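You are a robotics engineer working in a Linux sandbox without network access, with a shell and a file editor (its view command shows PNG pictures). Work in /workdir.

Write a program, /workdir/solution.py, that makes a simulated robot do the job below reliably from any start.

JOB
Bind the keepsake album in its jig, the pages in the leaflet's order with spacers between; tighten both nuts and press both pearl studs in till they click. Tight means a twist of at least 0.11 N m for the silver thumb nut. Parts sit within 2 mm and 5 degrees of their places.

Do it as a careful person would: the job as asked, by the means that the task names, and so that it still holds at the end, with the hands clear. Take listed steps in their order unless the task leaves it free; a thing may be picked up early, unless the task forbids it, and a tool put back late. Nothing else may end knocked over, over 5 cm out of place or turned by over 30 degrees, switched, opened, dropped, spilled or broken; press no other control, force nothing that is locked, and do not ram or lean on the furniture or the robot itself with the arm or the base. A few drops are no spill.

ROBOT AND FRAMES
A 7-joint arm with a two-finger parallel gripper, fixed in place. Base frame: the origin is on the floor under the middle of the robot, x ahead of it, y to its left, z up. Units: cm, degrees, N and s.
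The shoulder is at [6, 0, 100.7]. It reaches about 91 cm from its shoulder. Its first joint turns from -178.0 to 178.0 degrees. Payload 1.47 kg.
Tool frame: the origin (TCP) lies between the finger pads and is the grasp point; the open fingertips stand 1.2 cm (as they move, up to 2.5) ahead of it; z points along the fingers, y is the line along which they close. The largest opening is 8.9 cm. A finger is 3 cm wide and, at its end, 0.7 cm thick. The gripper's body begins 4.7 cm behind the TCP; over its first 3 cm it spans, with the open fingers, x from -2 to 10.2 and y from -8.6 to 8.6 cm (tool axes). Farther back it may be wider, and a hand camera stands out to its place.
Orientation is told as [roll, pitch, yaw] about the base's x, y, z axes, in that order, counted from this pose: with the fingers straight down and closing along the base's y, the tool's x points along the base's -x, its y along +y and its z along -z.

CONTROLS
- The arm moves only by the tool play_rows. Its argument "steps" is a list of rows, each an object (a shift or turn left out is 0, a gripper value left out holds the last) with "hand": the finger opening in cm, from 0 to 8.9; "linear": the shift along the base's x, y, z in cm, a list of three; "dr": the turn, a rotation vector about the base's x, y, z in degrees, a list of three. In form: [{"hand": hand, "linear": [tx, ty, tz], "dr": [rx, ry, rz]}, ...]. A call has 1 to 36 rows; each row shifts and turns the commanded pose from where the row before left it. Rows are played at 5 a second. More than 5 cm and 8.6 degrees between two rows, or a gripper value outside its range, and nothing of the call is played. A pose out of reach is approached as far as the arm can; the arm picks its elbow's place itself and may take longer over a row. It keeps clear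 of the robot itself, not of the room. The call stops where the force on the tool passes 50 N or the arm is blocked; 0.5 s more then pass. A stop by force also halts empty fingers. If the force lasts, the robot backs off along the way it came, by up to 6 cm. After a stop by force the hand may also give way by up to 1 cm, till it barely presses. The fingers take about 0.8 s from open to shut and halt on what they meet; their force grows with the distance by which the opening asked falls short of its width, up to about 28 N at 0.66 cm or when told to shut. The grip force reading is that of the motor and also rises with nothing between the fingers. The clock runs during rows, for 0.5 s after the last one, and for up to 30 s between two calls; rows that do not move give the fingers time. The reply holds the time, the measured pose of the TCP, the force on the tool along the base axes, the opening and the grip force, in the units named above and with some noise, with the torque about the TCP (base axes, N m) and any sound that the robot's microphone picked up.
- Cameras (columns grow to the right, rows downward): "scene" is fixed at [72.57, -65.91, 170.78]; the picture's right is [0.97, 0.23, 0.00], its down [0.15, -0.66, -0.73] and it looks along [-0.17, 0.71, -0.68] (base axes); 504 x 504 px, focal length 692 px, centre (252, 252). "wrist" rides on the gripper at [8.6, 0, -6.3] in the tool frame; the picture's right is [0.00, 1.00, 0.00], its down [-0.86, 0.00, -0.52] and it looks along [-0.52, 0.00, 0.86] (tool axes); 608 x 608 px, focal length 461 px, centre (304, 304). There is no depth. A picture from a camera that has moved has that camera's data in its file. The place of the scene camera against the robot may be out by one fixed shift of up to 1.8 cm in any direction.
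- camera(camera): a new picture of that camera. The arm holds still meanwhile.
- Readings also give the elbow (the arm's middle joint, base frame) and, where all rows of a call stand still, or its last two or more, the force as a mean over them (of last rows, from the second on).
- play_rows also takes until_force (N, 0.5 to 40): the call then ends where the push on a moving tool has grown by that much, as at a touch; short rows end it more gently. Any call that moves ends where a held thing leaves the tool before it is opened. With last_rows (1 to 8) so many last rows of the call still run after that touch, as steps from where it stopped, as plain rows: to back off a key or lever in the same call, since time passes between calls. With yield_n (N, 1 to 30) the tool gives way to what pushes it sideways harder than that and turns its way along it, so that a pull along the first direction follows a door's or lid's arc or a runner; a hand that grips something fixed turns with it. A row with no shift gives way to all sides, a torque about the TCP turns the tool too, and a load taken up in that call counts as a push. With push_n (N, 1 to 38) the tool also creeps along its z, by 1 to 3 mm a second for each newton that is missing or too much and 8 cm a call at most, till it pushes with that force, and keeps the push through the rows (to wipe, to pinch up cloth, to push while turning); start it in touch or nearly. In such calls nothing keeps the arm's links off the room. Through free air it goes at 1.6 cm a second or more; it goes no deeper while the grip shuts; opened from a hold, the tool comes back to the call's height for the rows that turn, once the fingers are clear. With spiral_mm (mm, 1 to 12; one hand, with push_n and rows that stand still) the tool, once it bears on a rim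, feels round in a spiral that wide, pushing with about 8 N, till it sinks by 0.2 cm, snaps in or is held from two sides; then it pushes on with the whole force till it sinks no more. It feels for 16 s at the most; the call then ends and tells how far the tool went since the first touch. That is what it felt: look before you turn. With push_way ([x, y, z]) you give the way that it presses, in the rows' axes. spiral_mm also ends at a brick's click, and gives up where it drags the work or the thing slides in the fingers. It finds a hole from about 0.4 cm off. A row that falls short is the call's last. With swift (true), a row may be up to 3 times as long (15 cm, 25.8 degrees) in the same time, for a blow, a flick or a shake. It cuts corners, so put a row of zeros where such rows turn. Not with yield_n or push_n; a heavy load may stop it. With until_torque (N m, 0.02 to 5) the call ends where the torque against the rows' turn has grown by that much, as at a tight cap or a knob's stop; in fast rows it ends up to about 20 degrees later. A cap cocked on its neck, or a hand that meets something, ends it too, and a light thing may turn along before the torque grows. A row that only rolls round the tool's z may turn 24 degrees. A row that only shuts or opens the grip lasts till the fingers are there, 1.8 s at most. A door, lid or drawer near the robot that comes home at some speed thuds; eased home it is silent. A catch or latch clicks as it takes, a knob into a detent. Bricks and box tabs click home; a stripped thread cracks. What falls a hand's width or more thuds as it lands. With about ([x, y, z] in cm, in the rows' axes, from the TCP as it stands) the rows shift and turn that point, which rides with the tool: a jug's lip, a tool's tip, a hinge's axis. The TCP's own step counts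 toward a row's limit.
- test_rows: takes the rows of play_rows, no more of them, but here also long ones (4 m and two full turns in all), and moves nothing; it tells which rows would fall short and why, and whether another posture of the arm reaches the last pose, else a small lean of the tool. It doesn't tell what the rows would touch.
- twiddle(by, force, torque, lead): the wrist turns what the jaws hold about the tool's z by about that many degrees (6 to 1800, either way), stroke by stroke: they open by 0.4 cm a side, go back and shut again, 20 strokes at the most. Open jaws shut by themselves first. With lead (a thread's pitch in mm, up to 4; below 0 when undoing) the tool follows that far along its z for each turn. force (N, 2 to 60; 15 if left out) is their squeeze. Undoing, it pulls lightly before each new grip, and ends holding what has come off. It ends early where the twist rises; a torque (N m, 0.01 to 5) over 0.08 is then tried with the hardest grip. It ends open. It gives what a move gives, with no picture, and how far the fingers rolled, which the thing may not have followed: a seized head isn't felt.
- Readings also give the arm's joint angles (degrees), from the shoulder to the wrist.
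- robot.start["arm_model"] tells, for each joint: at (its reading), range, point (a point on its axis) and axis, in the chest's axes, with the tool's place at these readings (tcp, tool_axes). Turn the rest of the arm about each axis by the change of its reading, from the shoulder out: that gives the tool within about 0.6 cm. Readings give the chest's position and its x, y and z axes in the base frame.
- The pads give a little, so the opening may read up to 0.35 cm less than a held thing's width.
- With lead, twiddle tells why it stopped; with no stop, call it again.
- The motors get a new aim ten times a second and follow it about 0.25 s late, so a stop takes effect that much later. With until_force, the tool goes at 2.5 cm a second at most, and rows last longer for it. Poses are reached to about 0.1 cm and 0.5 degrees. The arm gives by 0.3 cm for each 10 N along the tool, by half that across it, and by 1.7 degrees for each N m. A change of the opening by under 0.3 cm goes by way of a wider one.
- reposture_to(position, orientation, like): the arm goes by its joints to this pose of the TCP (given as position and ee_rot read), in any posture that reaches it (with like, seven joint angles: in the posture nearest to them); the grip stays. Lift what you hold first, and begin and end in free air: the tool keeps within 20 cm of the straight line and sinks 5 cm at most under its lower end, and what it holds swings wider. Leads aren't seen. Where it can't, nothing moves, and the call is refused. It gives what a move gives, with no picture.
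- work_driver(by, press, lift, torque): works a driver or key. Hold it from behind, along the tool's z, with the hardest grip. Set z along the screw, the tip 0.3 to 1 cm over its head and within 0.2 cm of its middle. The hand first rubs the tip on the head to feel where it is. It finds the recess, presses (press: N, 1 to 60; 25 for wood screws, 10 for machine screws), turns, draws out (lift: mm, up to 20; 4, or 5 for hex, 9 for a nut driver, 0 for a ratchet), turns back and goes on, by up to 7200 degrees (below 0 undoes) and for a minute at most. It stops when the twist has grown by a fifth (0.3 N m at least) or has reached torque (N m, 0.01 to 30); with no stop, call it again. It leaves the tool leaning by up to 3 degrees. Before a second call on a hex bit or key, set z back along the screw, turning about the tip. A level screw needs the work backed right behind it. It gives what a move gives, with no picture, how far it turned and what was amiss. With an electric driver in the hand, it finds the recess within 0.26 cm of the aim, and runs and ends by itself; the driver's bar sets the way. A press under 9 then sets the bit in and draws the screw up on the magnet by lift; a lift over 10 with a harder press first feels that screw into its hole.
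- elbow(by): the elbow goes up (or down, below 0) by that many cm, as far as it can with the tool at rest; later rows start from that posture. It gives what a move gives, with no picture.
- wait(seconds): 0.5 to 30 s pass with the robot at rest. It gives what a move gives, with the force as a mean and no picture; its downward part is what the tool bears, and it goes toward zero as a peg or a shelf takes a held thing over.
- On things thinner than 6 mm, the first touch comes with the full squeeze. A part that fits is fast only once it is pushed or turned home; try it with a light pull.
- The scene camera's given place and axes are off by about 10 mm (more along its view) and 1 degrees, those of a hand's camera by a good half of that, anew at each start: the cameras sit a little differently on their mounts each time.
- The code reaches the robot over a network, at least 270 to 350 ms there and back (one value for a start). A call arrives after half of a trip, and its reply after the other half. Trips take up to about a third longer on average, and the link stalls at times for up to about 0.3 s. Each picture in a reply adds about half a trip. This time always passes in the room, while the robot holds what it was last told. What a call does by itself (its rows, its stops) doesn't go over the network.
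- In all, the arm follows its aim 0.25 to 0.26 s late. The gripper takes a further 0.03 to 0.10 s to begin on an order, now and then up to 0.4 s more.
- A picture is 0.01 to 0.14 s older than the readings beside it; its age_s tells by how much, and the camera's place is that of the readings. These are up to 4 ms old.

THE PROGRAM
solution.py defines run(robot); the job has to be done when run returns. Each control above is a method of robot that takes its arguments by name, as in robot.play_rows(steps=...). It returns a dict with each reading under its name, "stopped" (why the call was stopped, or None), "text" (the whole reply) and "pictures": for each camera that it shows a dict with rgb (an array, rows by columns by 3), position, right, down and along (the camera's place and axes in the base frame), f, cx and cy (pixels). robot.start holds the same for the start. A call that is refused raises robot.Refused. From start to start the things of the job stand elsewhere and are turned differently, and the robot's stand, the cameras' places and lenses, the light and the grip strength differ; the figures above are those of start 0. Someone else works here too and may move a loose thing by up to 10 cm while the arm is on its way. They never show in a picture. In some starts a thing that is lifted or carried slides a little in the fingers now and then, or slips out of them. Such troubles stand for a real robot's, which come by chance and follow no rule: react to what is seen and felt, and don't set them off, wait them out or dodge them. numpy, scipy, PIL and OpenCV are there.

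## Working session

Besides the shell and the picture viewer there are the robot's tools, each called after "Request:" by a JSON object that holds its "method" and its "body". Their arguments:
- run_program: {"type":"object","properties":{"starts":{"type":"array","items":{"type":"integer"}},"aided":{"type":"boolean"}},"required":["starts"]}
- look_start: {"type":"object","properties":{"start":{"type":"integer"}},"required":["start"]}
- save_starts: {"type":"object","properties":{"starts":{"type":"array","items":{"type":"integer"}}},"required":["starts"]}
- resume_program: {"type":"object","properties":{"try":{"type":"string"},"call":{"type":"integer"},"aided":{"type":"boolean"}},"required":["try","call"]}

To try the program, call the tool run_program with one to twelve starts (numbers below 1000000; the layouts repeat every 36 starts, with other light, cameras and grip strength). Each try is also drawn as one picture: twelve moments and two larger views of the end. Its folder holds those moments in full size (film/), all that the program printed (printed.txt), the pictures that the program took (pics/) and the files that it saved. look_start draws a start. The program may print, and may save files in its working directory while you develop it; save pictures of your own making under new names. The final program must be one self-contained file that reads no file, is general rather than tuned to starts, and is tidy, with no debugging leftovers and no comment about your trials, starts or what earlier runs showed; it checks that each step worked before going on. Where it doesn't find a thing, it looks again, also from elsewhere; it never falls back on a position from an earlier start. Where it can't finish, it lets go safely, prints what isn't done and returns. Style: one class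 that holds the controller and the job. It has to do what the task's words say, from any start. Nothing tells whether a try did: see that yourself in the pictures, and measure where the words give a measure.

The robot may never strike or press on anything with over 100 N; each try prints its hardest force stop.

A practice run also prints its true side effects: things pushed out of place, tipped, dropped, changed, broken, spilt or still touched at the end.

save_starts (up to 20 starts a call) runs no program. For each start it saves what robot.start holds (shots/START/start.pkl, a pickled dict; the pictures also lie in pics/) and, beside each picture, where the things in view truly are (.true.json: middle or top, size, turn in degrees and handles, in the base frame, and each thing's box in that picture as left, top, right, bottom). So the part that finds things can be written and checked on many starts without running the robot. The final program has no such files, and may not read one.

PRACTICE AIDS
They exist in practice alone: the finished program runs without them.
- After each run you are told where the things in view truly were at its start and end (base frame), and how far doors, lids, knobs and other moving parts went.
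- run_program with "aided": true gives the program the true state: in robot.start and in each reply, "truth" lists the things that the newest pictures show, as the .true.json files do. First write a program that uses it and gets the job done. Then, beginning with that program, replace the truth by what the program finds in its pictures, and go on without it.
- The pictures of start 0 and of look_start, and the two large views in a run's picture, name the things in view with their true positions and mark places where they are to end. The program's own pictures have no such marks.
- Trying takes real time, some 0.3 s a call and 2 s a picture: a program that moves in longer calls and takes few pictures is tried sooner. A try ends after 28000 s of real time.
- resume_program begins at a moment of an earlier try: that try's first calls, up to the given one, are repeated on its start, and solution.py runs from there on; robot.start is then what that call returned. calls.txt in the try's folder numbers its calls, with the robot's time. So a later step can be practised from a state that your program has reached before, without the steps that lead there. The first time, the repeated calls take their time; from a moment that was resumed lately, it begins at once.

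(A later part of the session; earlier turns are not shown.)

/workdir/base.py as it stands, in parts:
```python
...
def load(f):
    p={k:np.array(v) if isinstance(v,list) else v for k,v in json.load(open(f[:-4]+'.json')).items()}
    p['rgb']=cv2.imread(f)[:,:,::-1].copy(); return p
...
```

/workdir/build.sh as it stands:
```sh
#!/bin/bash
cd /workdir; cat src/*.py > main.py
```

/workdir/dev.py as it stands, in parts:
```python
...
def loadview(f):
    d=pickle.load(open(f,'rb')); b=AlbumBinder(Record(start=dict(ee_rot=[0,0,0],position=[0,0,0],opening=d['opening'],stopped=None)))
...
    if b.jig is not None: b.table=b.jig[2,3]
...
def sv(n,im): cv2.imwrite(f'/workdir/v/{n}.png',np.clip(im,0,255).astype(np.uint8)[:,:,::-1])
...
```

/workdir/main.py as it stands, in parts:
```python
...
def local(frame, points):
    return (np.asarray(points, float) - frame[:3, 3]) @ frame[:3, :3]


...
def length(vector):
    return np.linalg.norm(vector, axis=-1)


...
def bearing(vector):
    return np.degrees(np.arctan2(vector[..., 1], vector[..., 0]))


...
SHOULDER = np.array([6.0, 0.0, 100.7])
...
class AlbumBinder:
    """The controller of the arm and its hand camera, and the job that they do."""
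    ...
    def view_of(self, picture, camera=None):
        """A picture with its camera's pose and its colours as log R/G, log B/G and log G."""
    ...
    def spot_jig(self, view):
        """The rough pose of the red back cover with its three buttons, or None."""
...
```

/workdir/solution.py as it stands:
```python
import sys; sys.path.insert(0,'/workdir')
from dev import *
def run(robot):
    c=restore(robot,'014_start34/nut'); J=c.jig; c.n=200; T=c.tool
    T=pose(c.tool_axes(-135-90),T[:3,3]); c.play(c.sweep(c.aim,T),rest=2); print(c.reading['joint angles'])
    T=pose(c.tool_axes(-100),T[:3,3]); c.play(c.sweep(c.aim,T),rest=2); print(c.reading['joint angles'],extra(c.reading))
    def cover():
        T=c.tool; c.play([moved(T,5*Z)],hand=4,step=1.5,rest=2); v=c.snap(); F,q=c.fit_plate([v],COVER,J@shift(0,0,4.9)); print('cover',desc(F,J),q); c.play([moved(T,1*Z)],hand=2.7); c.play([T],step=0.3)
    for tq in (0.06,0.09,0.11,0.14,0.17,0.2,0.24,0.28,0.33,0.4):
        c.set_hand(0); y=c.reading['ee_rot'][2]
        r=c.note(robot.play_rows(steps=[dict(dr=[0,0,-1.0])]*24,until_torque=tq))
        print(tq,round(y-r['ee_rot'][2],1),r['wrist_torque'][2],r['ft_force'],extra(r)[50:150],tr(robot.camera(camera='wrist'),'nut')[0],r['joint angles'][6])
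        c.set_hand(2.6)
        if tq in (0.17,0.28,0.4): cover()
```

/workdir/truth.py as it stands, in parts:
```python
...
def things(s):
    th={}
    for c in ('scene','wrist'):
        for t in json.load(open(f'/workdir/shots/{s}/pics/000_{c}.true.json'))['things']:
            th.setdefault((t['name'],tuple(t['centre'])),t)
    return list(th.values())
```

```bash
cd /workdir && cat src/30_cal.py src/35_plates.py
```

```text
    # ---------------------------------------------------------------- the jig and the camera

    def spot_jig(self, view):
        """The rough pose of the red back cover with its three buttons, or None."""
        def back_cover(x, y):
            button = np.hypot(np.minimum(abs(x), abs(abs(x) - BUTTON_X)), y - BUTTON_Y) < BUTTON_RADIUS
            card = (abs(x) < PAGE_LENGTH / 2) & (abs(y) < PAGE_WIDTH / 2)
            return card & ~button, (abs(x) < 6.3) & (abs(y) < 3.4)

        redness = view.colour[..., 0] + 1.2 * np.minimum(view.colour[..., 1] + 0.1, 0)
        found = self.match(view, np.clip((redness - 0.3) / 0.4, 0, 1), shift(40, 0, self.table + 0.5),
                           (55, 85), back_cover, 7.5, range(0, 360, 8))
        return found[0][1] if found and found[0][0] > 0.63 else None

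    def button_eyes(self, view, buttons):
        """The buttons' thread holes near this pose: their places in that frame and their pixels."""
        scale, half = 25, (6, 3)
        flat = cv2.GaussianBlur(self.flatten(view, view.rgb[..., :2].mean(2), buttons, half, scale), (0, 0), 1)
        disc = cv2.getStructuringElement(cv2.MORPH_ELLIPSE, (9, 9))
        dark = cv2.morphologyEx(flat, cv2.MORPH_BLACKHAT, disc)
        corners = lattice((-1, 1), (-1, 1)) * BUTTON_EYE
        fours = np.min([np.roll(dark, (corner * scale).round().astype(int), (0, 1))
                        for corner in corners], 0)
        grid = np.dstack(np.mgrid[:dark.shape[0], :dark.shape[1]][::-1]) / scale - half
        places, pixels = [], []
        for middle in lattice((-BUTTON_X, 0, BUTTON_X), (BUTTON_Y,)):
            near = fours * (length(grid - middle) < 1.7)
            for corner in corners if near.max() > 10 else ():
                eye = grid.reshape(-1, 2)[near.argmax()] + corner
                for _ in range(3):
                    patch = length(grid - eye) < 0.2
                    eye = np.average(grid[patch], 0, np.maximum(dark[patch] - 0.3 * dark[patch].max(), 1e-6))
                places.append((*(middle + corner), 0))
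                pixels.append(self.project(view, carry(buttons, (*eye, 0))))
        return np.reshape(places, (-1, 3)), np.reshape(pixels, (-1, 2))

    def adjust(self, views, buttons):
        """Fits the camera's mount and the buttons' pose to the views; returns the pose and misses."""
        eyes = [self.button_eyes(view, buttons) for view in views]
        mount = self.mount

        def misses(step):
            self.mount = nudge(mount, step[:6])
            for view in views:
                view.camera = view.tool @ self.mount
            frame = nudge(buttons, (0, 0, *step[6:]))
            return np.concatenate([(self.project(view, carry(frame, places)) - pixels).ravel()
                                   for view, (places, pixels) in zip(views, eyes)] + [0.3 * step[:6]])

        step = least_squares(misses, np.zeros(10), loss="cauchy", f_scale=1.0).x
        return nudge(buttons, (0, 0, *step[6:])), abs(misses(step)[:-6])

    def calibrate(self, buttons):
        """Looks at the buttons from many sides to find the camera's true mount and the jig."""
        yaw, views = bearing(buttons[:3, 0]), []
        for side, lean, roll, pixel in ((0, 0, 0, (0, -50)), (0, 28, 0, (-100, 60)),
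                                        (0, -15, -10, (-100, -160)), (-55, 15, 0, (130, -120)),
                                        (-90, 25, 0, (0, -120)), (-125, 10, 0, (-130, -120)),
                                        (-180, 0, 0, (0, -50)), (-180, 25, -10, (0, 50))):
            tool = self.looking(buttons[:3, 3], 20.5, self.tool_axes(yaw + side, lean, roll), pixel)
            if self.reaches(tool):
                self.play([tool], rest=2)
                views.append(self.snap())
        for _ in range(3):
            buttons, misses = self.adjust(views, buttons)
        if (misses < 1).sum() < 90:
            raise Unfinished("the hand camera could not be calibrated on the back cover")
        self.jig = buttons @ shift(z=-BACK_COVER_TOP - ORNAMENT)
        self.table = self.jig[2, 3]
        ring = carry(self.jig, lattice(np.linspace(-7, 7, 30), (-8, -7, -6, 6, 7), (0,)))
        seen = np.concatenate([self.sample(view, view.colour, ring)[self.shown(view, ring)] for view in views])
        self.tint[:2] = np.median(seen[seen[:, 2] <= np.median(seen[:, 2]), :2], 0) - TABLE_COLOUR
        self.fixtures = {"table": [box(self.jig, 100, 100, (-5, 0))],
                         "jig": [box(self.jig, 7.6, 4.1, (0, 0.6)), box(self.jig, 6.3, 3.4, (0, 1.5))],
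                         "posts": [box(self.jig @ shift(x, POST_Y), 0.22, 0.22, (0, POST_TOP))
                                   for x in (-POST_X, POST_X)]}
        return misses

    # ---------------------------------------------------------------- finding flat things

    @staticmethod
    def likeness(colours, colour, spread=0.2):
        return np.exp(-np.sum(((colours[..., :len(colour)] - colour) / spread) ** 2, -1)).astype(np.float32)

    def sample(self, view, image, points):
        pixels = self.project(view, points).astype(np.float32)
        values = cv2.remap(image, pixels.reshape(-1, pixels.shape[-2], 2), None, cv2.INTER_LINEAR)
        return values.reshape(pixels.shape[:-1] + image.shape[2:])

    def shown(self, view, points):
        """Which of the points lie in the picture, clear of the fingers."""
        return self.sample(view, view.clear, points) > 0.99

    def face_colour(self, view, kind, frame):
        """The colour that the plate's face has in this picture."""
        points = carry(frame, FACE_GRID * kind.size)
        colours = self.sample(view, view.colour, points)
        weights = self.likeness(colours, kind.colour) * self.shown(view, points)
        return np.median(colours[weights >= 0.5 * weights.max()], 0)

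    def plate_edges(self, view, kind, frame, reach):
        """Searches across the outline for the plate's edges, each seen as a plane through the camera.

        Where a side face shows, the edge may be anywhere on it: that is its slack, in pixels.
        """
        eye, white = view.camera[:3, 3], tuple(kind.colour) == WHITE
        rays = local(frame, eye) - kind.outline
        facing = np.maximum(np.sum(unit(rays) * kind.outward, 1), 0) * ((kind.sides < 4) | (not white))
        points = kind.outline - np.outer(facing > 0, Z * kind.size[2] * (0.5 if white else 1))
        slack = facing * kind.size[2] * view.focal / length(rays) * (0.5 if white else 0.15)
        stride = length(frame[:3, 3] - eye) / view.focal / 2
        span, count = max(4, round(0.25 / stride)), round(reach / stride)
        offsets = np.arange(-count - span, count + span + 1) * stride
        lines = carry(frame, points[:, None] + kind.outward[:, None] * offsets[:, None])
        colours = self.sample(view, view.colour, lines)
        like = self.likeness(colours, self.face_colour(view, kind, frame)[:2], 0.11 if white else 0.22)
        weights = (like + 1e-6) * np.exp(3 * colours[..., 2]) * (offsets < 0)
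        light = np.average(colours[..., 2], 1, weights)[:, None]
        like *= np.exp(-((colours[..., 2] - light) / (0.25 if white else 1.2)) ** 2)
        total, offsets = np.cumsum(like, 1), offsets[span:-span]
        drop = (2 * total[:, span:-span] - total[:, :-2 * span] - total[:, 2 * span:]) / span
        slope = length(gaussian_filter1d(self.sample(view, view.rgb, lines), 1.5, 1, order=1))[:, span:-span]
        best = (np.maximum(drop, 0) ** 2 * slope * np.exp(-0.7 * (offsets / reach) ** 2)).argmax(1)
        near = slope ** 4 * (abs(np.arange(len(offsets)) - best[:, None]) <= 3) + 1e-9
        seen = carry(frame, points + kind.outward * (near @ offsets / near.sum(1))[:, None])
        planes = unit(np.cross(seen - eye, np.cross(Z, kind.outward) @ frame[:3, :3].T))
        found = drop[np.arange(len(points)), best] > 0.25
        usable = self.shown(view, lines[:, span:-span:2]).all(1) & ((facing == 0) | (kind.sides < 4))
        return [column[usable] for column in (points, planes, 0 * points + eye, kind.sides, slack, found)]

    def fit_plate(self, views, kind, frame, reaches=(1.0, 0.6, 0.3, 0.15), stiffness=(0.1, 0.1, 0, 0, 0, 0)):
        """Fits a plate's pose to its edges, held to the guess by a stiffness for each turn and shift.

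        Returns the pose and its support: the share of the outline that fits, or 0 if a side is amiss.
        """
        start, spread, pull = frame, 0.0, np.r_[np.maximum(stiffness, 0.01), 1.0]
        for reach in reaches:
            points, planes, eyes, sides, slack, found = map(np.concatenate, zip(
                *(self.plate_edges(view, kind, frame, reach) for view in views)))
            for _ in range(5):
                rays = carry(frame, points) - eyes
                normals = planes * (views[0].focal / length(rays))[:, None]
                misses = np.sum(rays * normals, 1) + spread
                normals = normals @ frame[:3, :3]
                slopes = np.c_[np.radians(np.cross(points, normals)), normals, np.ones(len(points))]
                weights = found / (1 + (misses ** 2 + 9 * slack ** 2) / (0.4 + 3 * reach) ** 2)
                drift = np.r_[turn_between(start, frame) @ start[:3, :3], local(start, frame[:3, 3]), spread]
                step = -np.linalg.solve((slopes.T * weights) @ slopes + np.diag(pull ** 2),
                                        (slopes.T * weights) @ misses + pull ** 2 * drift)
                frame, spread = nudge(frame, step), spread + step[6]
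        fitting = found & (abs(misses) < 1.3 + slack)
        shares = [fitting[sides == side].mean() for side in range(5) if (sides == side).sum() > 3]
        whole = len(shares) >= 4 and sorted(shares)[bool(kind.rails)] > 0.25 and abs(spread) < 1.5
        self.dbg = (np.round(shares, 2), round(spread, 2))
        return frame, fitting.mean() if whole else 0.0

    def confirm_plate(self, views, kind, guess):
        """The pose of a plate that lies near a guess, turned so that its holes fit, or None."""
        def contrast(frame):
            return self.hole_contrast(views[-1], kind, frame)

        if length(self.face_colour(views[-1], kind, guess)[:2] - kind.colour) > 0.22:
            return None
        best, support = None, 0.55
        for tilt in ((0, 0), (20, 0), (-20, 0), (0, 12), (0, -12))[:5 if kind.width == PAGE_WIDTH else 1]:
            frame = self.fit_plate(views, kind, nudge(guess, (*tilt, 0, 0, 0, 0)), (1.0, 0.6, 0.3))[0]
            if kind.width == PAGE_WIDTH:
                frame = min(frame, nudge(frame, (0, 0, 180, 0, 0, 0)), key=contrast)
            frame, share = self.fit_plate(views, kind, frame, (0.3, 0.15))
            if share > support and -0.6 < frame[2, 3] - self.table < 8 and (kind.rails or contrast(frame) < 0.6):
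                best, support = frame, share
            if support > 0.85:
                break
        return best

    def spot_plates(self, view, kind, around, radius):
        """The poses of the plates of a kind that a picture shows within a radius of a point."""
        def card(x, y):
            outside = np.maximum(abs(x) - kind.size[0] / 2, abs(y) - kind.size[1] / 2)
            return outside < 0, abs(outside) < 0.9

        image = self.likeness(view.colour, kind.colour, 0.22) * view.clear
        if kind.rails:
            image = 1 - self.likeness(view.colour, TABLE_COLOUR, 0.3)
        elif kind is SPACER:
            image = np.clip(view.colour[..., 2] + 3 * np.minimum(view.colour[..., 1], 0), 3, 6) * view.clear
        for name in ("leaflet", "jig") if kind is COVER else ("leaflet",):
            self.blank(view, image, self.fixtures[name][0])
        plane = moved(self.jig, np.r_[(around - self.jig[:3, 3])[:2], 0.8 if kind.rails else 1.5])
        yaws = range(-30, 31, 4) if kind.rails else range(0, 180, 7)
        peaks = self.match(view, image, plane, (radius, radius), card, length(kind.size) / 2 + 1, yaws)
        found = []
        for score, frame in peaks[:14 if kind is SPACER else 3]:
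            if all(length(frame[:3, 3] - other[:3, 3]) > kind.width * 0.7 for other in found):
                frame = self.confirm_plate([view], kind, frame)
                if frame is not None and all(length(frame[:3, 3] - other[:3, 3]) > 1 for other in found):
                    found.append(frame); self.score = score
        return found

    def hole_contrast(self, view, kind, frame):
        """How much like the plate's face its post holes look, from 0 to 1."""
        points = carry(frame, [(x + dx, y + dy, 0) for x, y, _ in kind.holes[:2]
                               for dx, dy in lattice((-0.12, 0, 0.12), (-0.12, 0, 0.12))])
        like = self.likeness(self.sample(view, view.colour, points), self.face_colour(view, kind, frame), 0.3)
        shown = self.shown(view, points)
        return like[shown].mean() if shown.any() else 0.55

    # ---------------------------------------------------------------- the leaflet

    def spot_leaflet(self, view):
        """The pose of the white sheet that leans behind the jig, or None."""
        sheet = pose(turn(X * LEAFLET_SLOPE), Z * LEAFLET_FOOT) @ shift(y=LEAFLET.width / 2)
        frames = [self.jig @ pose(turn(Z * yaw), (x, y, 0)) @ sheet
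                  for x, y, yaw in lattice(range(-8, 13), range(4, 20), range(-15, 16, 3))]
        blue = view.colour[..., 1] + view.colour[..., 2]
        inside, outside = (np.array([carry(frame, LEAFLET.outline + side * LEAFLET.outward) for frame in frames])
                           for side in (-0.6, 0.6))
        steps = np.clip(self.sample(view, blue, inside) - self.sample(view, blue, outside), -0.15, 0.15)
        best = frames[(steps * self.shown(view, inside) * self.shown(view, outside)).sum(1).argmax()]
        frame, share = self.fit_plate([view], LEAFLET, best, (1.0, 0.6, 0.4))
        return frame if share > 0.5 else None

    def page_order(self, view, sheet):
        """The pages in the order of the leaflet's panels 2 to 6, by the colour of each new page."""
        colours = np.array([kind.colour for kind in PAGES]) - WHITE
        votes = []
        for panel in range(1, 6):
            middle = np.array([-15.0 + 10.0 * (panel % 4), 7.9 - 8.3 * (panel // 4), 0])
            patch = middle + lattice(np.linspace(-2.6, 2.6, 40), np.linspace(-1.3, 1.3, 20), (0,))
            seen = self.sample(view, view.colour, carry(sheet, patch))[:, :2] - self.face_colour(view, LEAFLET, sheet)[:2]
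            seen = seen[length(seen) > 0.2]
            votes.append((angle(seen[:, None], colours) < 22).sum(0))
        panels, pages = linear_sum_assignment(votes, maximize=True)
        self.votes = np.array(votes)
        return [PAGES[page] for page in pages] if np.array(votes)[panels, pages].min() > 40 else None
```

```bash
cd /workdir && cat src/45_pick.py src/50_job.py dev.py runs/012_start34/solution.py
```

```text
    # ---------------------------------------------------------------- picking and putting

    def ease_to(self, goal, heights, touch=2.5):
        """Comes down on a pose by stages, making good the arm's lag; tells whether it touched."""
        for height in heights:
            stage = moved(goal, height * Z)
            stopped = self.play([self.corrected(stage)], step=0.2, rest=2, until_force=touch)
            print('   ease', round(height, 2), local(self.jig, self.tool[:3, 3]) - local(self.jig, stage[:3, 3]), turn_between(stage, self.tool), self.reading["ft_force"], (stopped or '')[:20])
            if stopped:
                return True
        return False

    def pinch_pose(self, stand, lean, offset, depth, width):
        """The tool pose that pinches along a frame's y, with the fingers' lowest edge at that depth."""
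        axes = self.tool_axes(0, lean)
        tips = np.array([offset, 0, FINGER_HALF_WIDTH * abs(axes[2, 0]) - depth])
        return stand @ pose(axes, tips - self.fingertip(width) * axes[:, 2])

    def plate_pinches(self, part):
        """Ways to pinch a plate across its width, square to it or with the fingertips level."""
        kind, ways = part.kind, []
        roll = np.degrees(np.arcsin(part.frame[2, 1]))
        for slant in (roll,) if kind is SPACER or abs(roll) < 3 else (0, roll):
            stand = nudge(part.frame, (-slant, 0, 0, 0, 0, 0))
            slant = 0 if kind is SPACER else abs(slant)
            stand = stand @ shift(z=-kind.width / 2 * np.sin(np.radians(slant)))
            for side, lean, offset in product((0, 180), (0, 7, -7, 14, -14, 22, -22, 30, 38, 46, 54, 60),
                                              (0, 0.8, -0.8, 1.6, -1.6, 2.5, 3.5)):
                ways.append(Record(stand=nudge(stand, (0, 0, side, 0, 0, 0)), lean=lean, offset=offset,
                                   depths=(0.55, 0.45, 0.35, 0.28, 0.2, 0.14), square=slant < 4,
                                   cost=abs(lean) / 10 + 0.7 * abs(offset) + slant / 4))
        return ways

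    def choose_pinch(self, part, fits):
        """The best pinch that is in reach and clear of other things, and that passes a test."""
        obstacles, width, best = self.obstacles(part), part.kind.width, None
        ways = self.plate_pinches(part) if part.kind.flat else self.round_pinches(part)
        for way in ways:
            way.cost += length(turn_between(self.tool, way.stand @ pose(DOWN))) / 300
        for way in sorted(ways, key=lambda way: way.cost):
            if best and way.cost > best.cost:
                break
            tool = self.pinch_pose(way.stand, way.lean, way.offset, way.depths[0], width)
            if not (self.reaches(tool) and self.reaches(moved(tool, 3 * Z), 0.3)):
                continue
            for depth, spare in product(way.depths, (1.2, 0.7)):
                tool = self.pinch_pose(way.stand, way.lean, way.offset, depth, width)
                cost = way.cost + 5 * (way.depths[0] - depth) + 1.2 - spare
                if best and cost > best.cost:
                    continue
                hand = self.hand_boxes(tool, width + spare)
                if (gap(hand[:6] + self.finger_boxes(tool, width), obstacles) > 0.05
                        and gap(hand[6:], obstacles) > 0.5
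                        and gap(self.hand_boxes(moved(tool, 3 * Z), width + spare), obstacles) > 0.5):
                    pinch = Record(**{**vars(way), "cost": cost}, tool=tool, opening=width + spare, depth=depth,
                                   grip=np.linalg.inv(tool) @ part.frame)
                    best = pinch if fits(pinch) else best
                    break
        return best

    def grip_at(self, part, pinch):
        """Comes down, shuts the fingers and lifts; tells whether the part came along."""
        self.play([moved(pinch.tool, 1.6 * Z)], hand=pinch.opening, step=1.5, rest=2)
        if self.ease_to(pinch.tool, (1.0, 0)):
            self.play([moved(self.tool, 0.08 * Z)])
        if self.tool[2, 3] - pinch.tool[2, 3] < pinch.depth - 0.08:
            self.set_hand(max(0, part.kind.width - 1.5))
            self.held, part.grip = part, np.linalg.inv(self.tool) @ part.frame
        self.play([moved(self.aim, 0.6 * Z)], step=0.3, rest=0)
        self.play([moved(self.aim, 2.4 * Z)], step=1.2)
        return self.holding()

    def holding(self):
        """Whether the part is still between the fingers; if not, its place is taken to be under them."""
        part = self.held
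        if part and abs(self.reading["opening"] - part.kind.width + 0.15) > 0.1 * part.kind.width + 0.2:
            part.frame, self.held = self.tool @ part.grip, None
        return self.held is not None

    def let_go(self, spare=0.7, rise=5.0):
        part, self.held = self.held, None
        part.frame = self.tool @ part.grip
        self.set_hand(part.kind.width + spare)
        self.play([moved(self.aim, 1.0 * Z), moved(self.aim, rise * Z)], step=1.5, rest=2)

    def measure_grip(self):
        """Finds how the held plate lies in the fingers; tells whether it could."""
        part, view = self.held, self.snap()
        for slip in (0, 1, -1, 2, -2):
            guess = self.tool @ part.grip @ shift(slip)
            frame, share = self.fit_plate([view], part.kind, guess, (0.8, 0.5, 0.25, 0.12),
                                          (2 if part.kind is SPACER else 0.1, 0.05, 0, 0, 0, 0))
            if share > 0.6:
                part.grip = np.linalg.inv(self.tool) @ frame
                return True
        return False

    def release_height(self, seat, grip, width):
        """How far over its seat a plate must be let go for the fingers to stay clear, or None."""
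        obstacles = self.obstacles()
        for height in np.arange(0.05, min(0.9, self.table + POST_TOP - seat[2, 3] - 0.25), 0.05):
            tool = moved(seat @ np.linalg.inv(grip), height * Z)
            if gap(self.hand_boxes(tool, width + 0.7) + self.finger_boxes(tool, width), obstacles) > 0.1:
                return height if self.reaches(tool) and self.reaches(moved(tool, 6 * Z), 0.3) else None
        return None

    def thread_plate(self, seat):
        """Lowers the held plate over the posts and lets it go just over its seat."""
        part = self.held
        entry = moved(seat, (self.table + POST_TOP + part.kind.size[2] - seat[2, 3]) * Z)
        if not self.travel(moved(entry @ np.linalg.inv(part.grip), 1.6 * Z)) or not self.holding():
            return False
        before = part.grip
        ok = self.measure_grip()
        print('grip', ok, self.dbg, local(before, part.grip[:3, 3]), turn_between(before, part.grip), part.grip[:3, 3])
        height = self.release_height(seat, part.grip, part.kind.width)
        print('height', height)
        tool = entry @ np.linalg.inv(part.grip)
        if self.ease_to(tool, (1.0, 0.6, 0.25, -0.5), 8):
            return False
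        tool = moved(seat @ np.linalg.inv(part.grip), height * Z)
        self.ease_to(tool, np.linspace(self.tool[2, 3] - tool[2, 3], 0, 3)[1:], 8)
        self.let_go()
        return True

    # ---------------------------------------------------------------- taking stock

    def look_at(self, target, distance, leans=(31, 20, 40, 10, 50, 0, 60), pixel=(0, -20)):
        """A picture of a point from the first side that the hand can safely get to, or None."""
        obstacles, ahead = self.obstacles(), bearing(self.jig[:3, 0]) - 90
        for lean, side in product(leans, (0, -30, 30, -60, 60)):
            tool = self.looking(target, distance, self.tool_axes(ahead + side, lean), pixel)
            if self.reaches(tool) and self.clearance(tool, WIDE_OPEN, obstacles) > 1.5:
                if self.travel(tool, WIDE_OPEN):
                    return self.snap()
        return None

    def read_leaflet(self):
        for distance, leans in ((46, (62, 56, 50)), (52, (56, 50, 44)), (40, (64, 58, 52))):
            view = self.look_at(carry(self.jig, (2, 16, 11)), distance, leans)
            sheet = view and self.spot_leaflet(view)
            order = sheet is not None and self.page_order(view, sheet)
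            if order:
                self.sheet = sheet
                self.fixtures["leaflet"] = [box(sheet, 21.1, (-15.6, 15), (-19, 0.2))]
                return order
        raise Unfinished("the leaflet could not be read")

    def survey(self):
        """Looks over the table for the rests and the parts."""
        for x, y, distance in SURVEY:
            spot = carry(self.jig, (x, y, 0))
            view = self.look_at(spot, distance)
            if view:
                self.take_stock(view, spot)

    def take_stock(self, view, spot):
        for kind in (SPACER, COVER, *PAGES):
            for frame in self.spot_plates(view, kind, spot, 26):
                self.enter(kind, frame, length(self.project(view, frame[:3, 3]) - view.centre))
        for rest, kinds in ((SPACER_REST, [SPACER]), (PAGE_REST, PAGES)):
            places = [part.frame[:3, 3] for part in self.parts if any(part.kind is kind for kind in kinds)]
            if rest.name not in self.fixtures and len(places) > 3 and length(np.mean(places, 0) - spot) < 12:
                for frame in self.spot_plates(view, rest, np.mean(places, 0), 23)[:1]:
                    frame = pose(turn(Z * bearing(frame[:3, 0])), (*frame[:2, 3], self.table + 0.8))
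                    self.fixtures[rest.name] = [box(frame, *rest.spans)] + [
                        box(frame @ shift(x), 0.4, rest.width / 2, (0, 0.8)) for x in rest.rails]

    def enter(self, kind, frame, doubt):
        """Notes a part that was seen, unless it is known from a better view."""
        for part in self.parts:
            if part.kind is kind and length(part.frame[:3, 3] - frame[:3, 3]) < (1.5 if kind is SPACER else 99):
                if doubt < part.doubt:
                    part.frame, part.doubt = frame, doubt
                return
        self.parts.append(Record(kind=kind, frame=frame, doubt=doubt, done=False, grip=None))
import sys, pickle, copy; sys.path.insert(0,'/workdir')
from main import *
np.set_printoptions(precision=2,suppress=True,linewidth=220)
class Dev(AlbumBinder):
    verbose=True
    def play(s,path,**k):
        r=super().play(path,**k); l=s.reading
        if s.verbose:
            g=path[-1] if len(path) else s.tool
            print('  play',s.tool[:3,3],'err',s.tool[:3,3]-g[:3,3],turn_between(g,s.tool).round(1),r or '','F',l['ft_force'],'o',l['opening'],l['grasp_force'],l['t'])
        return r
    def snap(s):
        v=super().snap(); s.n=getattr(s,'n',0)+1
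        pickle.dump(dict(rgb=v.rgb.astype(np.uint8),tool=v.tool,opening=s.reading['opening'],mount=s.mount,jig=s.jig,tint=s.tint,fixtures=s.fixtures),open(f'v{s.n:03d}.pkl','wb')); return v
def loadview(f):
    d=pickle.load(open(f,'rb')); b=AlbumBinder(Record(start=dict(ee_rot=[0,0,0],position=[0,0,0],opening=d['opening'],stopped=None)))
    b.tool=d['tool']; b.mount=d['mount']; b.jig=d['jig']; b.tint=d['tint']; b.fixtures=d.get('fixtures',{})
    if b.jig is not None: b.table=b.jig[2,3]
    return b,b.hand_view(dict(rgb=d['rgb'],f=460.7,cx=304,cy=304))
def sv(n,im): cv2.imwrite(f'/workdir/v/{n}.png',np.clip(im,0,255).astype(np.uint8)[:,:,::-1])
def quickstart(c):
    robot=c.robot; c.verbose=False
    J=c.spot_jig(c.view_of(robot.start['pictures']['scene']))
    c.note(robot.reposture_to(position=[40,22,106],orientation=[0,0,-45],like=[33,-5,0,105,0,75,-100]))
    c.play([c.looking(J[:3,3],35,c.tool_axes(-45,25))],rest=2); J=c.spot_jig(c.snap())
    m=c.calibrate(J); print('cal',np.median(m),(m<1).sum(),len(m),c.jig[:3,3],bearing(c.jig[:3,0]),(np.linalg.inv(CAMERA_MOUNT)@c.mount)[:3,3]); c.verbose=True

def desc(F,J=None):
    if J is not None: F=np.linalg.inv(J)@F
    return f"{F[:3,3]} yaw {bearing(F[:3,0]):.1f} tilt {(F[:3,:3].T@swing(Z,F[:3,2]))[:2].round(1)}"
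KINDS={k.name:k for k in list(globals().values())+PAGES if isinstance(k,Record) and hasattr(k,'name')}
def save(c,name):
    """keep the controller's state, to go on with resume_program"""
    d={k:v for k,v in vars(c).items() if k not in('robot','reading')}
    pickle.dump(d,open(name+'.state','wb')); print('SAVED',name,'t',c.reading['t'])
def restore(robot,path):
    r=robot.wait(seconds=0.5); c=Dev(Record(start=r)); c.robot=robot; d=pickle.load(open('/workdir/runs/'+path+'.state','rb')); vars(c).update(d)
    for p in c.parts: p.kind=KINDS[p.kind.name]
    c.note(r,d['aim']); return c
def extra(r):
    keys=('t:','position','ee_rot','ft_force','wrist_torque','opening','grasp_force','joint angles','elbow','chest','mean force')
    return ' | '.join(l for l in r['text'].split('\n') if not l.startswith(keys))
def tr(r,name):
    return [(t['centre'],t['yaw'],t['tilt']) for t in r.get('truth',[]) if name in t['name']]
import sys; sys.path.insert(0,'/workdir')
from dev import *
def run(robot):
    c=Dev(robot); quickstart(c); c.verbose=False; J=c.jig
    order=c.read_leaflet(); c.survey(); c.note(robot.wait(seconds=0.5)); save(c,'survey'); print(list(c.fixtures),len(c.parts))
    top=BACK_COVER_TOP
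    for kind in [k for p in order+[COVER] for k in (SPACER,p)]:
        top+=kind.size[2]; seat=J@shift(0,POST_Y if kind is SPACER else 0,top)
        part=min([p for p in c.parts if p.kind is kind and not p.done],key=lambda p:length(p.frame[:3,3]-SHOULDER))
        fits=lambda pinch: pinch.square and c.release_height(seat,pinch.grip,kind.width) is not None
        p=c.choose_pinch(part,fits); save(c,'l%.1f'%top); print(kind.name,desc(part.frame,J),p.lean,p.offset,p.depth,p.opening)
        c.travel(moved(p.tool,6*Z),p.opening); v=c.snap()
        part.frame=c.confirm_plate([v],kind,part.frame); print('close',desc(part.frame,J),c.dbg)
        p=c.choose_pinch(part,fits); print(p.lean,p.offset,p.depth,p.opening)
        print('grip',c.grip_at(part,p))
        if not c.thread_plate(seat): print('FAIL'); return
        v=c.snap(); F,q=c.fit_plate([v],kind,seat); print('seated',desc(F,seat),q); part.frame=seat; part.done=True
```

```bash
cd /workdir && cat truth.py last.sh mont.py t1.py t2.py; cat t3.py | head -50; python3 - <<'E'
import json
d=json.load(open('/workdir/shots/0/pics/000_scene.true.json')) if False else None
import glob
print(glob.glob('/workdir/shots/0/*'),glob.glob('/workdir/shots/0/pics/*'))
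from truth import *
for t in things(0): print(t)
E
```

```text
import json, numpy as np, pickle
def things(s):
    th={}
    for c in ('scene','wrist'):
        for t in json.load(open(f'/workdir/shots/{s}/pics/000_{c}.true.json'))['things']:
            th.setdefault((t['name'],tuple(t['centre'])),t)
    return list(th.values())
#!/bin/bash
ls -dt /workdir/runs/*/ | sort | tail -${1:-1}
import sys, cv2, numpy as np
out=sys.argv[1]; cols=int(sys.argv[2]); sc=float(sys.argv[3]); fs=sys.argv[4:]
ims=[]
for f in fs:
    im=cv2.imread(f); im=cv2.resize(im,None,fx=sc,fy=sc,interpolation=cv2.INTER_CUBIC if sc>1 else cv2.INTER_AREA)
    cv2.putText(im,f.split('/')[-1][:-4],(4,14),0,0.5,(0,255,255),1); ims.append(im)
h=max(i.shape[0] for i in ims); w=max(i.shape[1] for i in ims)
ims=[cv2.copyMakeBorder(i,0,h-i.shape[0],0,w-i.shape[1],0) for i in ims]
while len(ims)%cols: ims.append(np.zeros_like(ims[0]))
cv2.imwrite(out,np.vstack([np.hstack(ims[j:j+cols]) for j in range(0,len(ims),cols)]))
from dev import *
import time
def draw(b,v,kind,F,im=None,sc=2):
    if im is None: im=cv2.resize(v.rgb*(0.6+0.4*v.clear[...,None]),None,fx=sc,fy=sc,interpolation=cv2.INTER_CUBIC)
    p=kind.outline
    for q in (b.project(v,carry(F,p))+0.5)*sc-0.5: cv2.circle(im,tuple((q*16).astype(int)),16,(0,255,255),-1,cv2.LINE_AA,4)
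    return im
def desc(F,J=None):
    if J is not None: F=np.linalg.inv(J)@F
    return f"{F[:3,3]} yaw {bearing(F[:3,0]):.1f} tilt {(F[:3,:3].T@swing(Z,F[:3,2]))[:2].round(1)}"
if __name__=='__main__':
    from truth import things
    K={k.name:k for k in PAGES+[COVER,SPACER,PAGE_REST,SPACER_REST]}; K['spacer strip']=SPACER
    ims=[]
    for n in (13,14,15):
        b,v=loadview(f'runs/008_start0/v{n:03d}.pkl'); im=None
        for t in things(0):
            if t['name'] in K:
                k=K[t['name']]; c=np.array(t['centre']); c[2]+=(k.size[2]-k.relief)/2 if not k.rails else 0
                if not b.shown(v,c[None])[0]: continue
                F=pose(turn(Z*(t['yaw']+3)),c+(0.3,0.3,0)); t0=time.time()
                F,q=b.fit_plate([v],k,F); print(n,t['name'],c,t['yaw'],t['tilt'],desc(F),round(q,2),round(time.time()-t0,2))
                im=draw(b,v,k,F,im)
        ims.append(im)
    sv('m',np.hstack(ims[:2]))
from t1 import *
from truth import things
import glob
for s in (8,16,14):
    fs=sorted(glob.glob(f'runs/010_start{s}/v*.pkl'))[-5:]
    th=things(s)
    for f,(u,w) in zip(fs,((-22,-4),(-26,12),(0,-2),(28,-3),(40,8))):
        b,v=loadview(f); t0=time.time()
        for k in [SPACER_REST,PAGE_REST,SPACER,COVER]+PAGES:
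            for F in b.spot_plates(v,k,carry(b.jig,(u,w,0)),26):
                c=[t for t in th if t['name'].startswith(k.name) and ('rest' in t['name'])==bool(k.rails)]
                mid=carry(F,(0,0,np.mean(k.spans[2]))) 
                if c:
                    t=min(c,key=lambda t:length(mid-t['centre'])); e=mid-t['centre']; dy=(bearing(F[:3,0])-t['yaw']+180)%360-180; dt=angle(F[:3,2],Z)-t['tilt']
                    if length(e)>.3 or abs(dy)>2 or (abs(dt)>4 and k is not SPACER): print('  ',s,u,k.name,e,round(dy),round(dt),t['tilt'],b.fit_plate([v],k,F,(0.15,))[1],b.dbg)
                    else: print(k.name[:3],end=' ')
                else: print(k.name,desc(F,b.jig))
        print('|',s,u,round(time.time()-t0,1))
from t1 import *
import glob
fs=sorted(glob.glob('runs/011_start16/v*.pkl'))
b,v=loadview(fs[-1]); F0=b.tool@pose(DOWN,(-0.14,0.03,1.95))
for dx in (0,0.3,-0.5):
    F,q=b.fit_plate([v],SPACER,F0@shift(dx),(0.8,.5,.25,.12),(2,.05,0,0,0,0)); print(desc(F,F0),q,b.dbg)
b2,v2=loadview(fs[-2]); F2=b2.confirm_plate([v2],SPACER,b2.jig@pose(turn(Z*-2),(-15.8,-15.55,2))); print(desc(F2,b2.jig))
b,v=loadview(fs[-4]); print([desc(f,b.jig) for f in b.spot_plates(v,PAGE_REST,carry(b.jig,(25,-5,0)),23)],b.dbg)
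['/workdir/shots/0/start.pkl', '/workdir/shots/0/pics'] ['/workdir/shots/0/pics/000_wrist.true.json', '/workdir/shots/0/pics/000_scene.png', '/workdir/shots/0/pics/000_wrist.json', '/workdir/shots/0/pics/000_scene.json', '/workdir/shots/0/pics/000_scene.true.json', '/workdir/shots/0/pics/000_wrist.png']
{'name': 'spacer strip', 'centre': [33.7, 38.4, 75.8], 'size': [11.0, 1.4, 0.4], 'yaw': -45.0, 'tilt': 0, 'foot_top_z': [75.6, 76.0], 'box': [168, 214, 197, 247]}
{'name': 'pink page', 'centre': [77.6, 9.2, 75.9], 'size': [11.0, 5.2, 0.6], 'yaw': -46.0, 'tilt': 0, 'foot_top_z': [75.6, 76.2], 'box': [343, 350, 405, 407]}
{'name': 'spacer strip', 'centre': [36.6, 41.2, 75.8], 'size': [11.0, 1.4, 0.4], 'yaw': -45.0, 'tilt': 0, 'foot_top_z': [75.6, 76.0], 'box': [185, 208, 214, 240]}
{'name': 'yellow page', 'centre': [74.1, 24.7, 75.9], 'size': [11.0, 5.2, 0.6], 'yaw': -46.0, 'tilt': 0, 'foot_top_z': [75.6, 76.2], 'box': [337, 287, 392, 334]}
{'name': 'spacer strip', 'centre': [39.4, 44.0, 75.8], 'size': [11.0, 1.4, 0.4], 'yaw': -45.0, 'tilt': 0, 'foot_top_z': [75.6, 76.0], 'box': [201, 203, 231, 233]}
{'name': 'green page', 'centre': [71.6, 3.5, 75.9], 'size': [11.0, 5.2, 0.6], 'yaw': -46.0, 'tilt': 0, 'foot_top_z': [75.6, 76.2], 'box': [304, 369, 366, 429]}
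{'name': 'spacer strip', 'centre': [42.3, 46.8, 75.8], 'size': [11.0, 1.4, 0.4], 'yaw': -45.0, 'tilt': 0, 'foot_top_z': [75.6, 76.0], 'box': [217, 197, 247, 227]}
{'name': 'blue page', 'centre': [68.2, 19.0, 75.9], 'size': [11.0, 5.2, 0.6], 'yaw': -46.0, 'tilt': 0, 'foot_top_z': [75.6, 76.2], 'box': [301, 302, 357, 352]}
{'name': 'spacer strip', 'centre': [45.1, 49.7, 75.8], 'size': [11.0, 1.4, 0.4], 'yaw': -45.0, 'tilt': 0, 'foot_top_z': [75.6, 76.0], 'box': [232, 191, 263, 221]}
{'name': 'purple page', 'centre': [62.3, 13.3, 75.9], 'size': [11.0, 5.2, 0.6], 'yaw': -46.0, 'tilt': 0, 'foot_top_z': [75.6, 76.2], 'box': [263, 318, 319, 370]}
{'name': 'spacer strip', 'centre': [48.0, 52.5, 75.8], 'size': [11.0, 1.4, 0.4], 'yaw': -45.0, 'tilt': 0, 'foot_top_z': [75.6, 76.0], 'box': [247, 186, 278, 215]}
{'name': 'front cover', 'centre': [88.8, 16.9, 75.3], 'size': [11.0, 5.2, 0.4], 'yaw': -71.0, 'tilt': 11, 'foot_top_z': [74.0, 76.6], 'box': [418, 336, 466, 380]}
{'name': 'silver thumb nut', 'centre': [30.5, 48.7, 75.3], 'size': [1.8, 1.7, 1.1], 'yaw': 90.0, 'tilt': 0, 'foot_top_z': [74.8, 75.9], 'box': [179, 196, 187, 204]}
{'name': 'pearl stud', 'centre': [53.1, 20.7, 74.8], 'size': [1.5, 1.5, 1.5], 'yaw': -13.0, 'tilt': 0, 'foot_top_z': [74.0, 75.5], 'box': [247, 305, 255, 313]}
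{'name': 'silver thumb nut', 'centre': [34.7, 54.0, 75.3], 'size': [1.8, 1.7, 1.1], 'yaw': 35.0, 'tilt': 0, 'foot_top_z': [74.8, 75.9], 'box': [203, 185, 211, 193]}
{'name': 'spacer rest', 'centre': [38.7, 47.6, 74.8], 'size': [17.8, 23.6, 1.6], 'yaw': -45.0, 'tilt': 0, 'foot_top_z': [74.0, 75.6], 'box': [152, 174, 283, 255]}
```

View /workdir/start0/pics/000_scene.png

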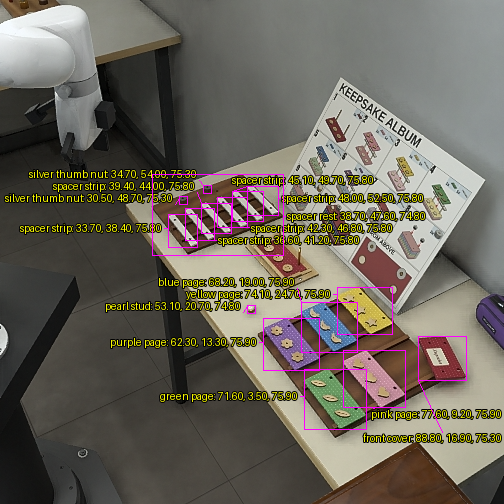

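```bash
cd /workdir && ./build.sh && cat > tab2.py <<'E'
from dev import *
from truth import things
import pickle
JJ={}
for s in range(36):
    st=pickle.load(open(f'shots/{s}/start.pkl','rb')); b=AlbumBinder(Record(start=st))
    J=b.spot_jig(b.view_of(st['pictures']['scene'])); J[2,3]=74; JJ[s]=J
    th=things(s); o=f"{s:2d} J({J[0,3]:.0f},{J[1,3]:.0f},{bearing(J[:3,0]):.0f}) "
    for n,c in (('front cover','C'),('silver thumb nut','N'),('pearl stud','S')):
        for t in th:
            if t['name']==n:
                p=local(J,t['centre']); r=length((np.array(t['centre'])-SHOULDER)[:2])
                o+=f"{c}({p[0]:.0f},{p[1]:.0f},{p[2]:.1f}"+(f" t{t['tilt']}" if t['tilt'] else '')+(f" y{t['yaw']-bearing(J[:3,0]):.0f}" if c=='C' else '')+f" r{r:.0f}) "
    print(o)
pickle.dump(JJ,open('JJ.pkl','wb'))
E
python3 tab2.py
```

```text
 0 J(55,34,-48) C(35,13,1.3 t11 y-23 r85) N(-28,-9,1.3 r55) N(-29,-2,1.3 r61) S(8,-11,0.8 r51) 
 1 J(56,30,-48) C(38,8,1.6 t32 y124 r81) N(-3,-11,0.5 r47) N(11,-8,0.5 r54) S(6,-12,0.8 r48) 
 2 J(54,20,-40) C(42,6,0.6 t10 y148 r84) N(-31,8,0.5 r55) N(-28,16,0.5 r62) S(-0,10,0.8 r61) S(-30,-10,0.8 r37) 
 3 J(51,35,-48) C(36,13,0.2 y174 r81) N(-1,-15,0.5 r42) N(-27,-8,0.5 r54) S(-0,6,0.8 r63) S(-20,10,0.8 r69) 
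 4 J(50,36,-48) C(34,14,1.2 t24 y119 r80) N(-4,-9,0.5 r48) N(-30,-9,0.5 r55) S(-7,11,0.8 r68) S(-22,-16,0.8 r45) 
 5 J(52,25,-48) C(31,8,1.8 y-18 r73) N(-29,18,0.5 r71) N(-1,-14,0.5 r39) S(7,-8,0.8 r47) 
 6 J(56,39,-48) C(39,9,1.1 t19 y28 r84) N(-21,16,0.5 r81) N(-2,-12,0.5 r51) S(2,-17,0.8 r46) S(-4,-18,0.8 r45) 
 7 J(45,30,-48) C(46,9,1.1 t9 y180 r77) N(3,-10,0.5 r39) N(-21,17,0.5 r68) S(-3,-8,0.8 r41) S(-3,-5,0.8 r44) 
 8 J(44,33,-48) C(44,12,1.1 t10 y-113 r77) N(9,-12,0.5 r40) N(-24,3,1.3 r58) S(-21,-18,0.8 r38) 
 9 J(51,31,-48) C(31,11,1.4 t20 y184 r76) N(2,-12,0.5 r43) N(4,-7,0.5 r48) S(-27,-18,0.8 r41) S(-4,-14,0.8 r40) 
10 J(56,24,-48) C(37,15,1.2 t12 y-86 r86) N(-28,-13,0.5 r42) S(-29,-6,0.8 r49) S(-1,10,0.8 r65) 
11 J(51,25,-40) C(44,4,1.2 t9 y205 r81) N(6,-12,0.5 r44) N(-5,-14,0.5 r36) S(-30,-3,0.8 r47) S(-28,-15,0.8 r34) 
12 J(49,20,-48) C(37,12,1.4 t12 y54 r76) N(5,-12,0.5 r38) N(-32,-3,0.5 r46) S(-20,-18,0.8 r28) S(-25,-17,0.8 r30) 
13 J(48,36,-48) C(40,14,0.6 t4 y-70 r81) N(16,-11,0.5 r48) N(6,-14,0.5 r42) S(-18,-18,0.8 r41) S(-25,-17,0.8 r46) 
14 J(52,25,-48) C(31,10,1.2 t10 y121 r75) N(-30,5,0.8 t31 r58) N(-3,-6,0.5 r46) S(-22,10,0.8 r62) S(5,-7,0.8 r47) 
15 J(56,18,-40) C(37,3,1.3 t15 y-135 r80) N(0,-12,0.5 r43) N(8,-14,0.5 r47) S(-6,3,0.8 r53) S(-32,-9,0.8 r38) 
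16 J(53,34,-48) C(33,10,1.6 t6 y2 r78) N(-23,17,0.5 r77) N(-28,-3,0.9 t90 r59) S(-2,-8,0.8 r50) S(-22,12,0.8 r72) 
17 J(57,15,-48) C(31,11,0.7 t5 y-122 r80) N(4,-14,0.5 r44) N(-5,4,0.5 r55) S(-2,-11,0.8 r43) S(-8,-9,0.8 r41) 
18 J(51,35,-48) C(39,11,1.8 t15 y156 r80) N(-25,-14,0.5 r48) N(-26,-4,0.5 r57) S(4,-5,0.8 r52) S(-27,-8,0.8 r54) 
19 J(52,24,-48) C(45,10,1.2 t11 y4 r84) N(-27,2,0.5 r54) N(6,-11,0.5 r44) S(-1,-9,0.8 r43) S(-19,13,0.8 r64) 
20 J(56,28,-48) C(37,7,1.0 y-88 r80) N(12,-9,0.5 r54) N(-27,-18,0.5 r41) S(-24,-18,0.8 r40) S(8,-10,0.8 r51) 
21 J(54,36,-48) C(35,5,1.8 y-2 r77) N(-29,-15,0.5 r51) N(-25,-18,0.5 r47) S(4,-6,0.8 r55) S(5,-12,0.8 r50) 
22 J(51,32,-48) C(37,4,1.6 t15 y183 r73) N(5,-14,0.5 r42) N(-30,-11,0.5 r50) S(9,7,0.8 r64) S(-3,-6,0.8 r49) 
23 J(59,30,-40) C(32,8,1.1 t9 y218 r84) N(-32,8,0.5 r65) N(-32,-1,0.5 r57) S(-8,-9,0.8 r50) S(-2,-10,0.8 r51) 
24 J(57,32,-48) C(28,13,1.1 t10 y-78 r82) N(-5,-9,0.5 r51) N(-9,-12,0.5 r47) S(-11,-4,0.8 r55) S(-8,8,0.8 r68) 
25 J(55,23,-48) C(36,11,1.3 t26 y-53 r81) N(4,-16,0.5 r40) N(-27,-20,0.5 r33) S(-4,-15,0.8 r39) S(7,-10,0.8 r47) 
26 J(53,12,-48) C(33,14,0.2 y-10 r80) N(1,10,0.5 r58) N(-26,-2,1.3 r42) S(-24,23,0.8 r66) S(-25,13,0.8 r57) 
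27 J(50,26,-48) C(32,11,1.4 t13 y-87 r75) N(0,-8,0.5 r44) N(4,-13,0.5 r40) S(-7,-9,0.8 r41) S(-36,-2,0.8 r54) 
28 J(58,17,-48) C(33,13,0.2 y-24 r83) N(-12,-9,0.5 r42) S(-30,16,0.8 r67) S(-12,-14,0.8 r38) 
29 J(45,25,-48) C(38,10,1.8 t8 y24 r71) N(1,-7,0.5 r39) N(-21,13,0.5 r60) S(-11,6,0.8 r51) S(-10,-2,0.8 r43) 
30 J(57,20,-48) C(39,11,1.0 t18 y144 r85) N(-34,4,0.5 r57) N(-29,-2,1.3 r50) S(-34,-9,0.8 r44) S(2,7,0.8 r62) 
31 J(64,29,-48) C(1,-10,0.2 y37 r55) N(-7,-17,0.5 r46) N(-24,-21,0.5 r42) S(-31,-15,0.8 r49) 
32 J(49,20,-48) C(1,-11,0.2 y-118 r38) N(-9,-10,0.5 r36) S(-10,6,0.8 r51) 
33 J(51,33,-40) C(32,5,0.9 t7 y-102 r74) N(-4,-8,0.5 r47) N(-29,2,0.5 r58) S(-2,8,0.8 r63) S(1,-11,0.8 r45) 
34 J(48,28,-48) C(35,10,1.8 y3 r74) N(-2,7,0.5 r58) S(-25,14,0.8 r66) 
35 J(58,26,-48) C(34,7,1.5 t6 y-32 r81) N(3,-17,0.5 r44) N(-23,9,0.5 r66) S(-22,15,0.8 r72) S(-23,18,0.8 r75) 
```

```bash
cd /workdir && cat > t4.py <<'E'
from dev import *
import glob
ims=[]
for f in sorted(glob.glob('runs/010_start16/v*.pkl'))[-5:-1]:
    b,v=loadview(f); ims.append(v.rgb)
sv('m',np.vstack([np.hstack(ims[:2]),np.hstack(ims[2:])]))
E
python3 t4.py; ls runs; ls runs/013_start34 runs/014_start34 runs/008_start0
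```

```text
003_start0
004_start0
005_start5
006_start2
007_start34
007_start8
008_start0
010_start14
010_start16
010_start8
011_start16
012_start34
013_start34
014_start34
015_start34
016_start34
017_start34
018_start34
runs/008_start0:
calls.txt
film
film.png
pics
printed.txt
solution.py
v001.pkl
v002.pkl
v003.pkl
v004.pkl
v005.pkl
v006.pkl
v007.pkl
v008.pkl
v009.pkl
v010.pkl
v011.pkl
v012.pkl
v013.pkl
v014.pkl
v015.pkl
v016.pkl

runs/013_start34:
calls.txt
film
film.png
nut.state
pics
printed.txt
solution.py
v101.pkl
v102.pkl
v103.pkl
v104.pkl
v105.pkl
v106.pkl
v107.pkl
v108.pkl
v109.pkl
v110.pkl

runs/014_start34:
calls.txt
film
film.png
nut.state
pics
printed.txt
solution.py
v101.pkl
v102.pkl
v103.pkl
v104.pkl
v105.pkl
v106.pkl
v107.pkl
v108.pkl
```

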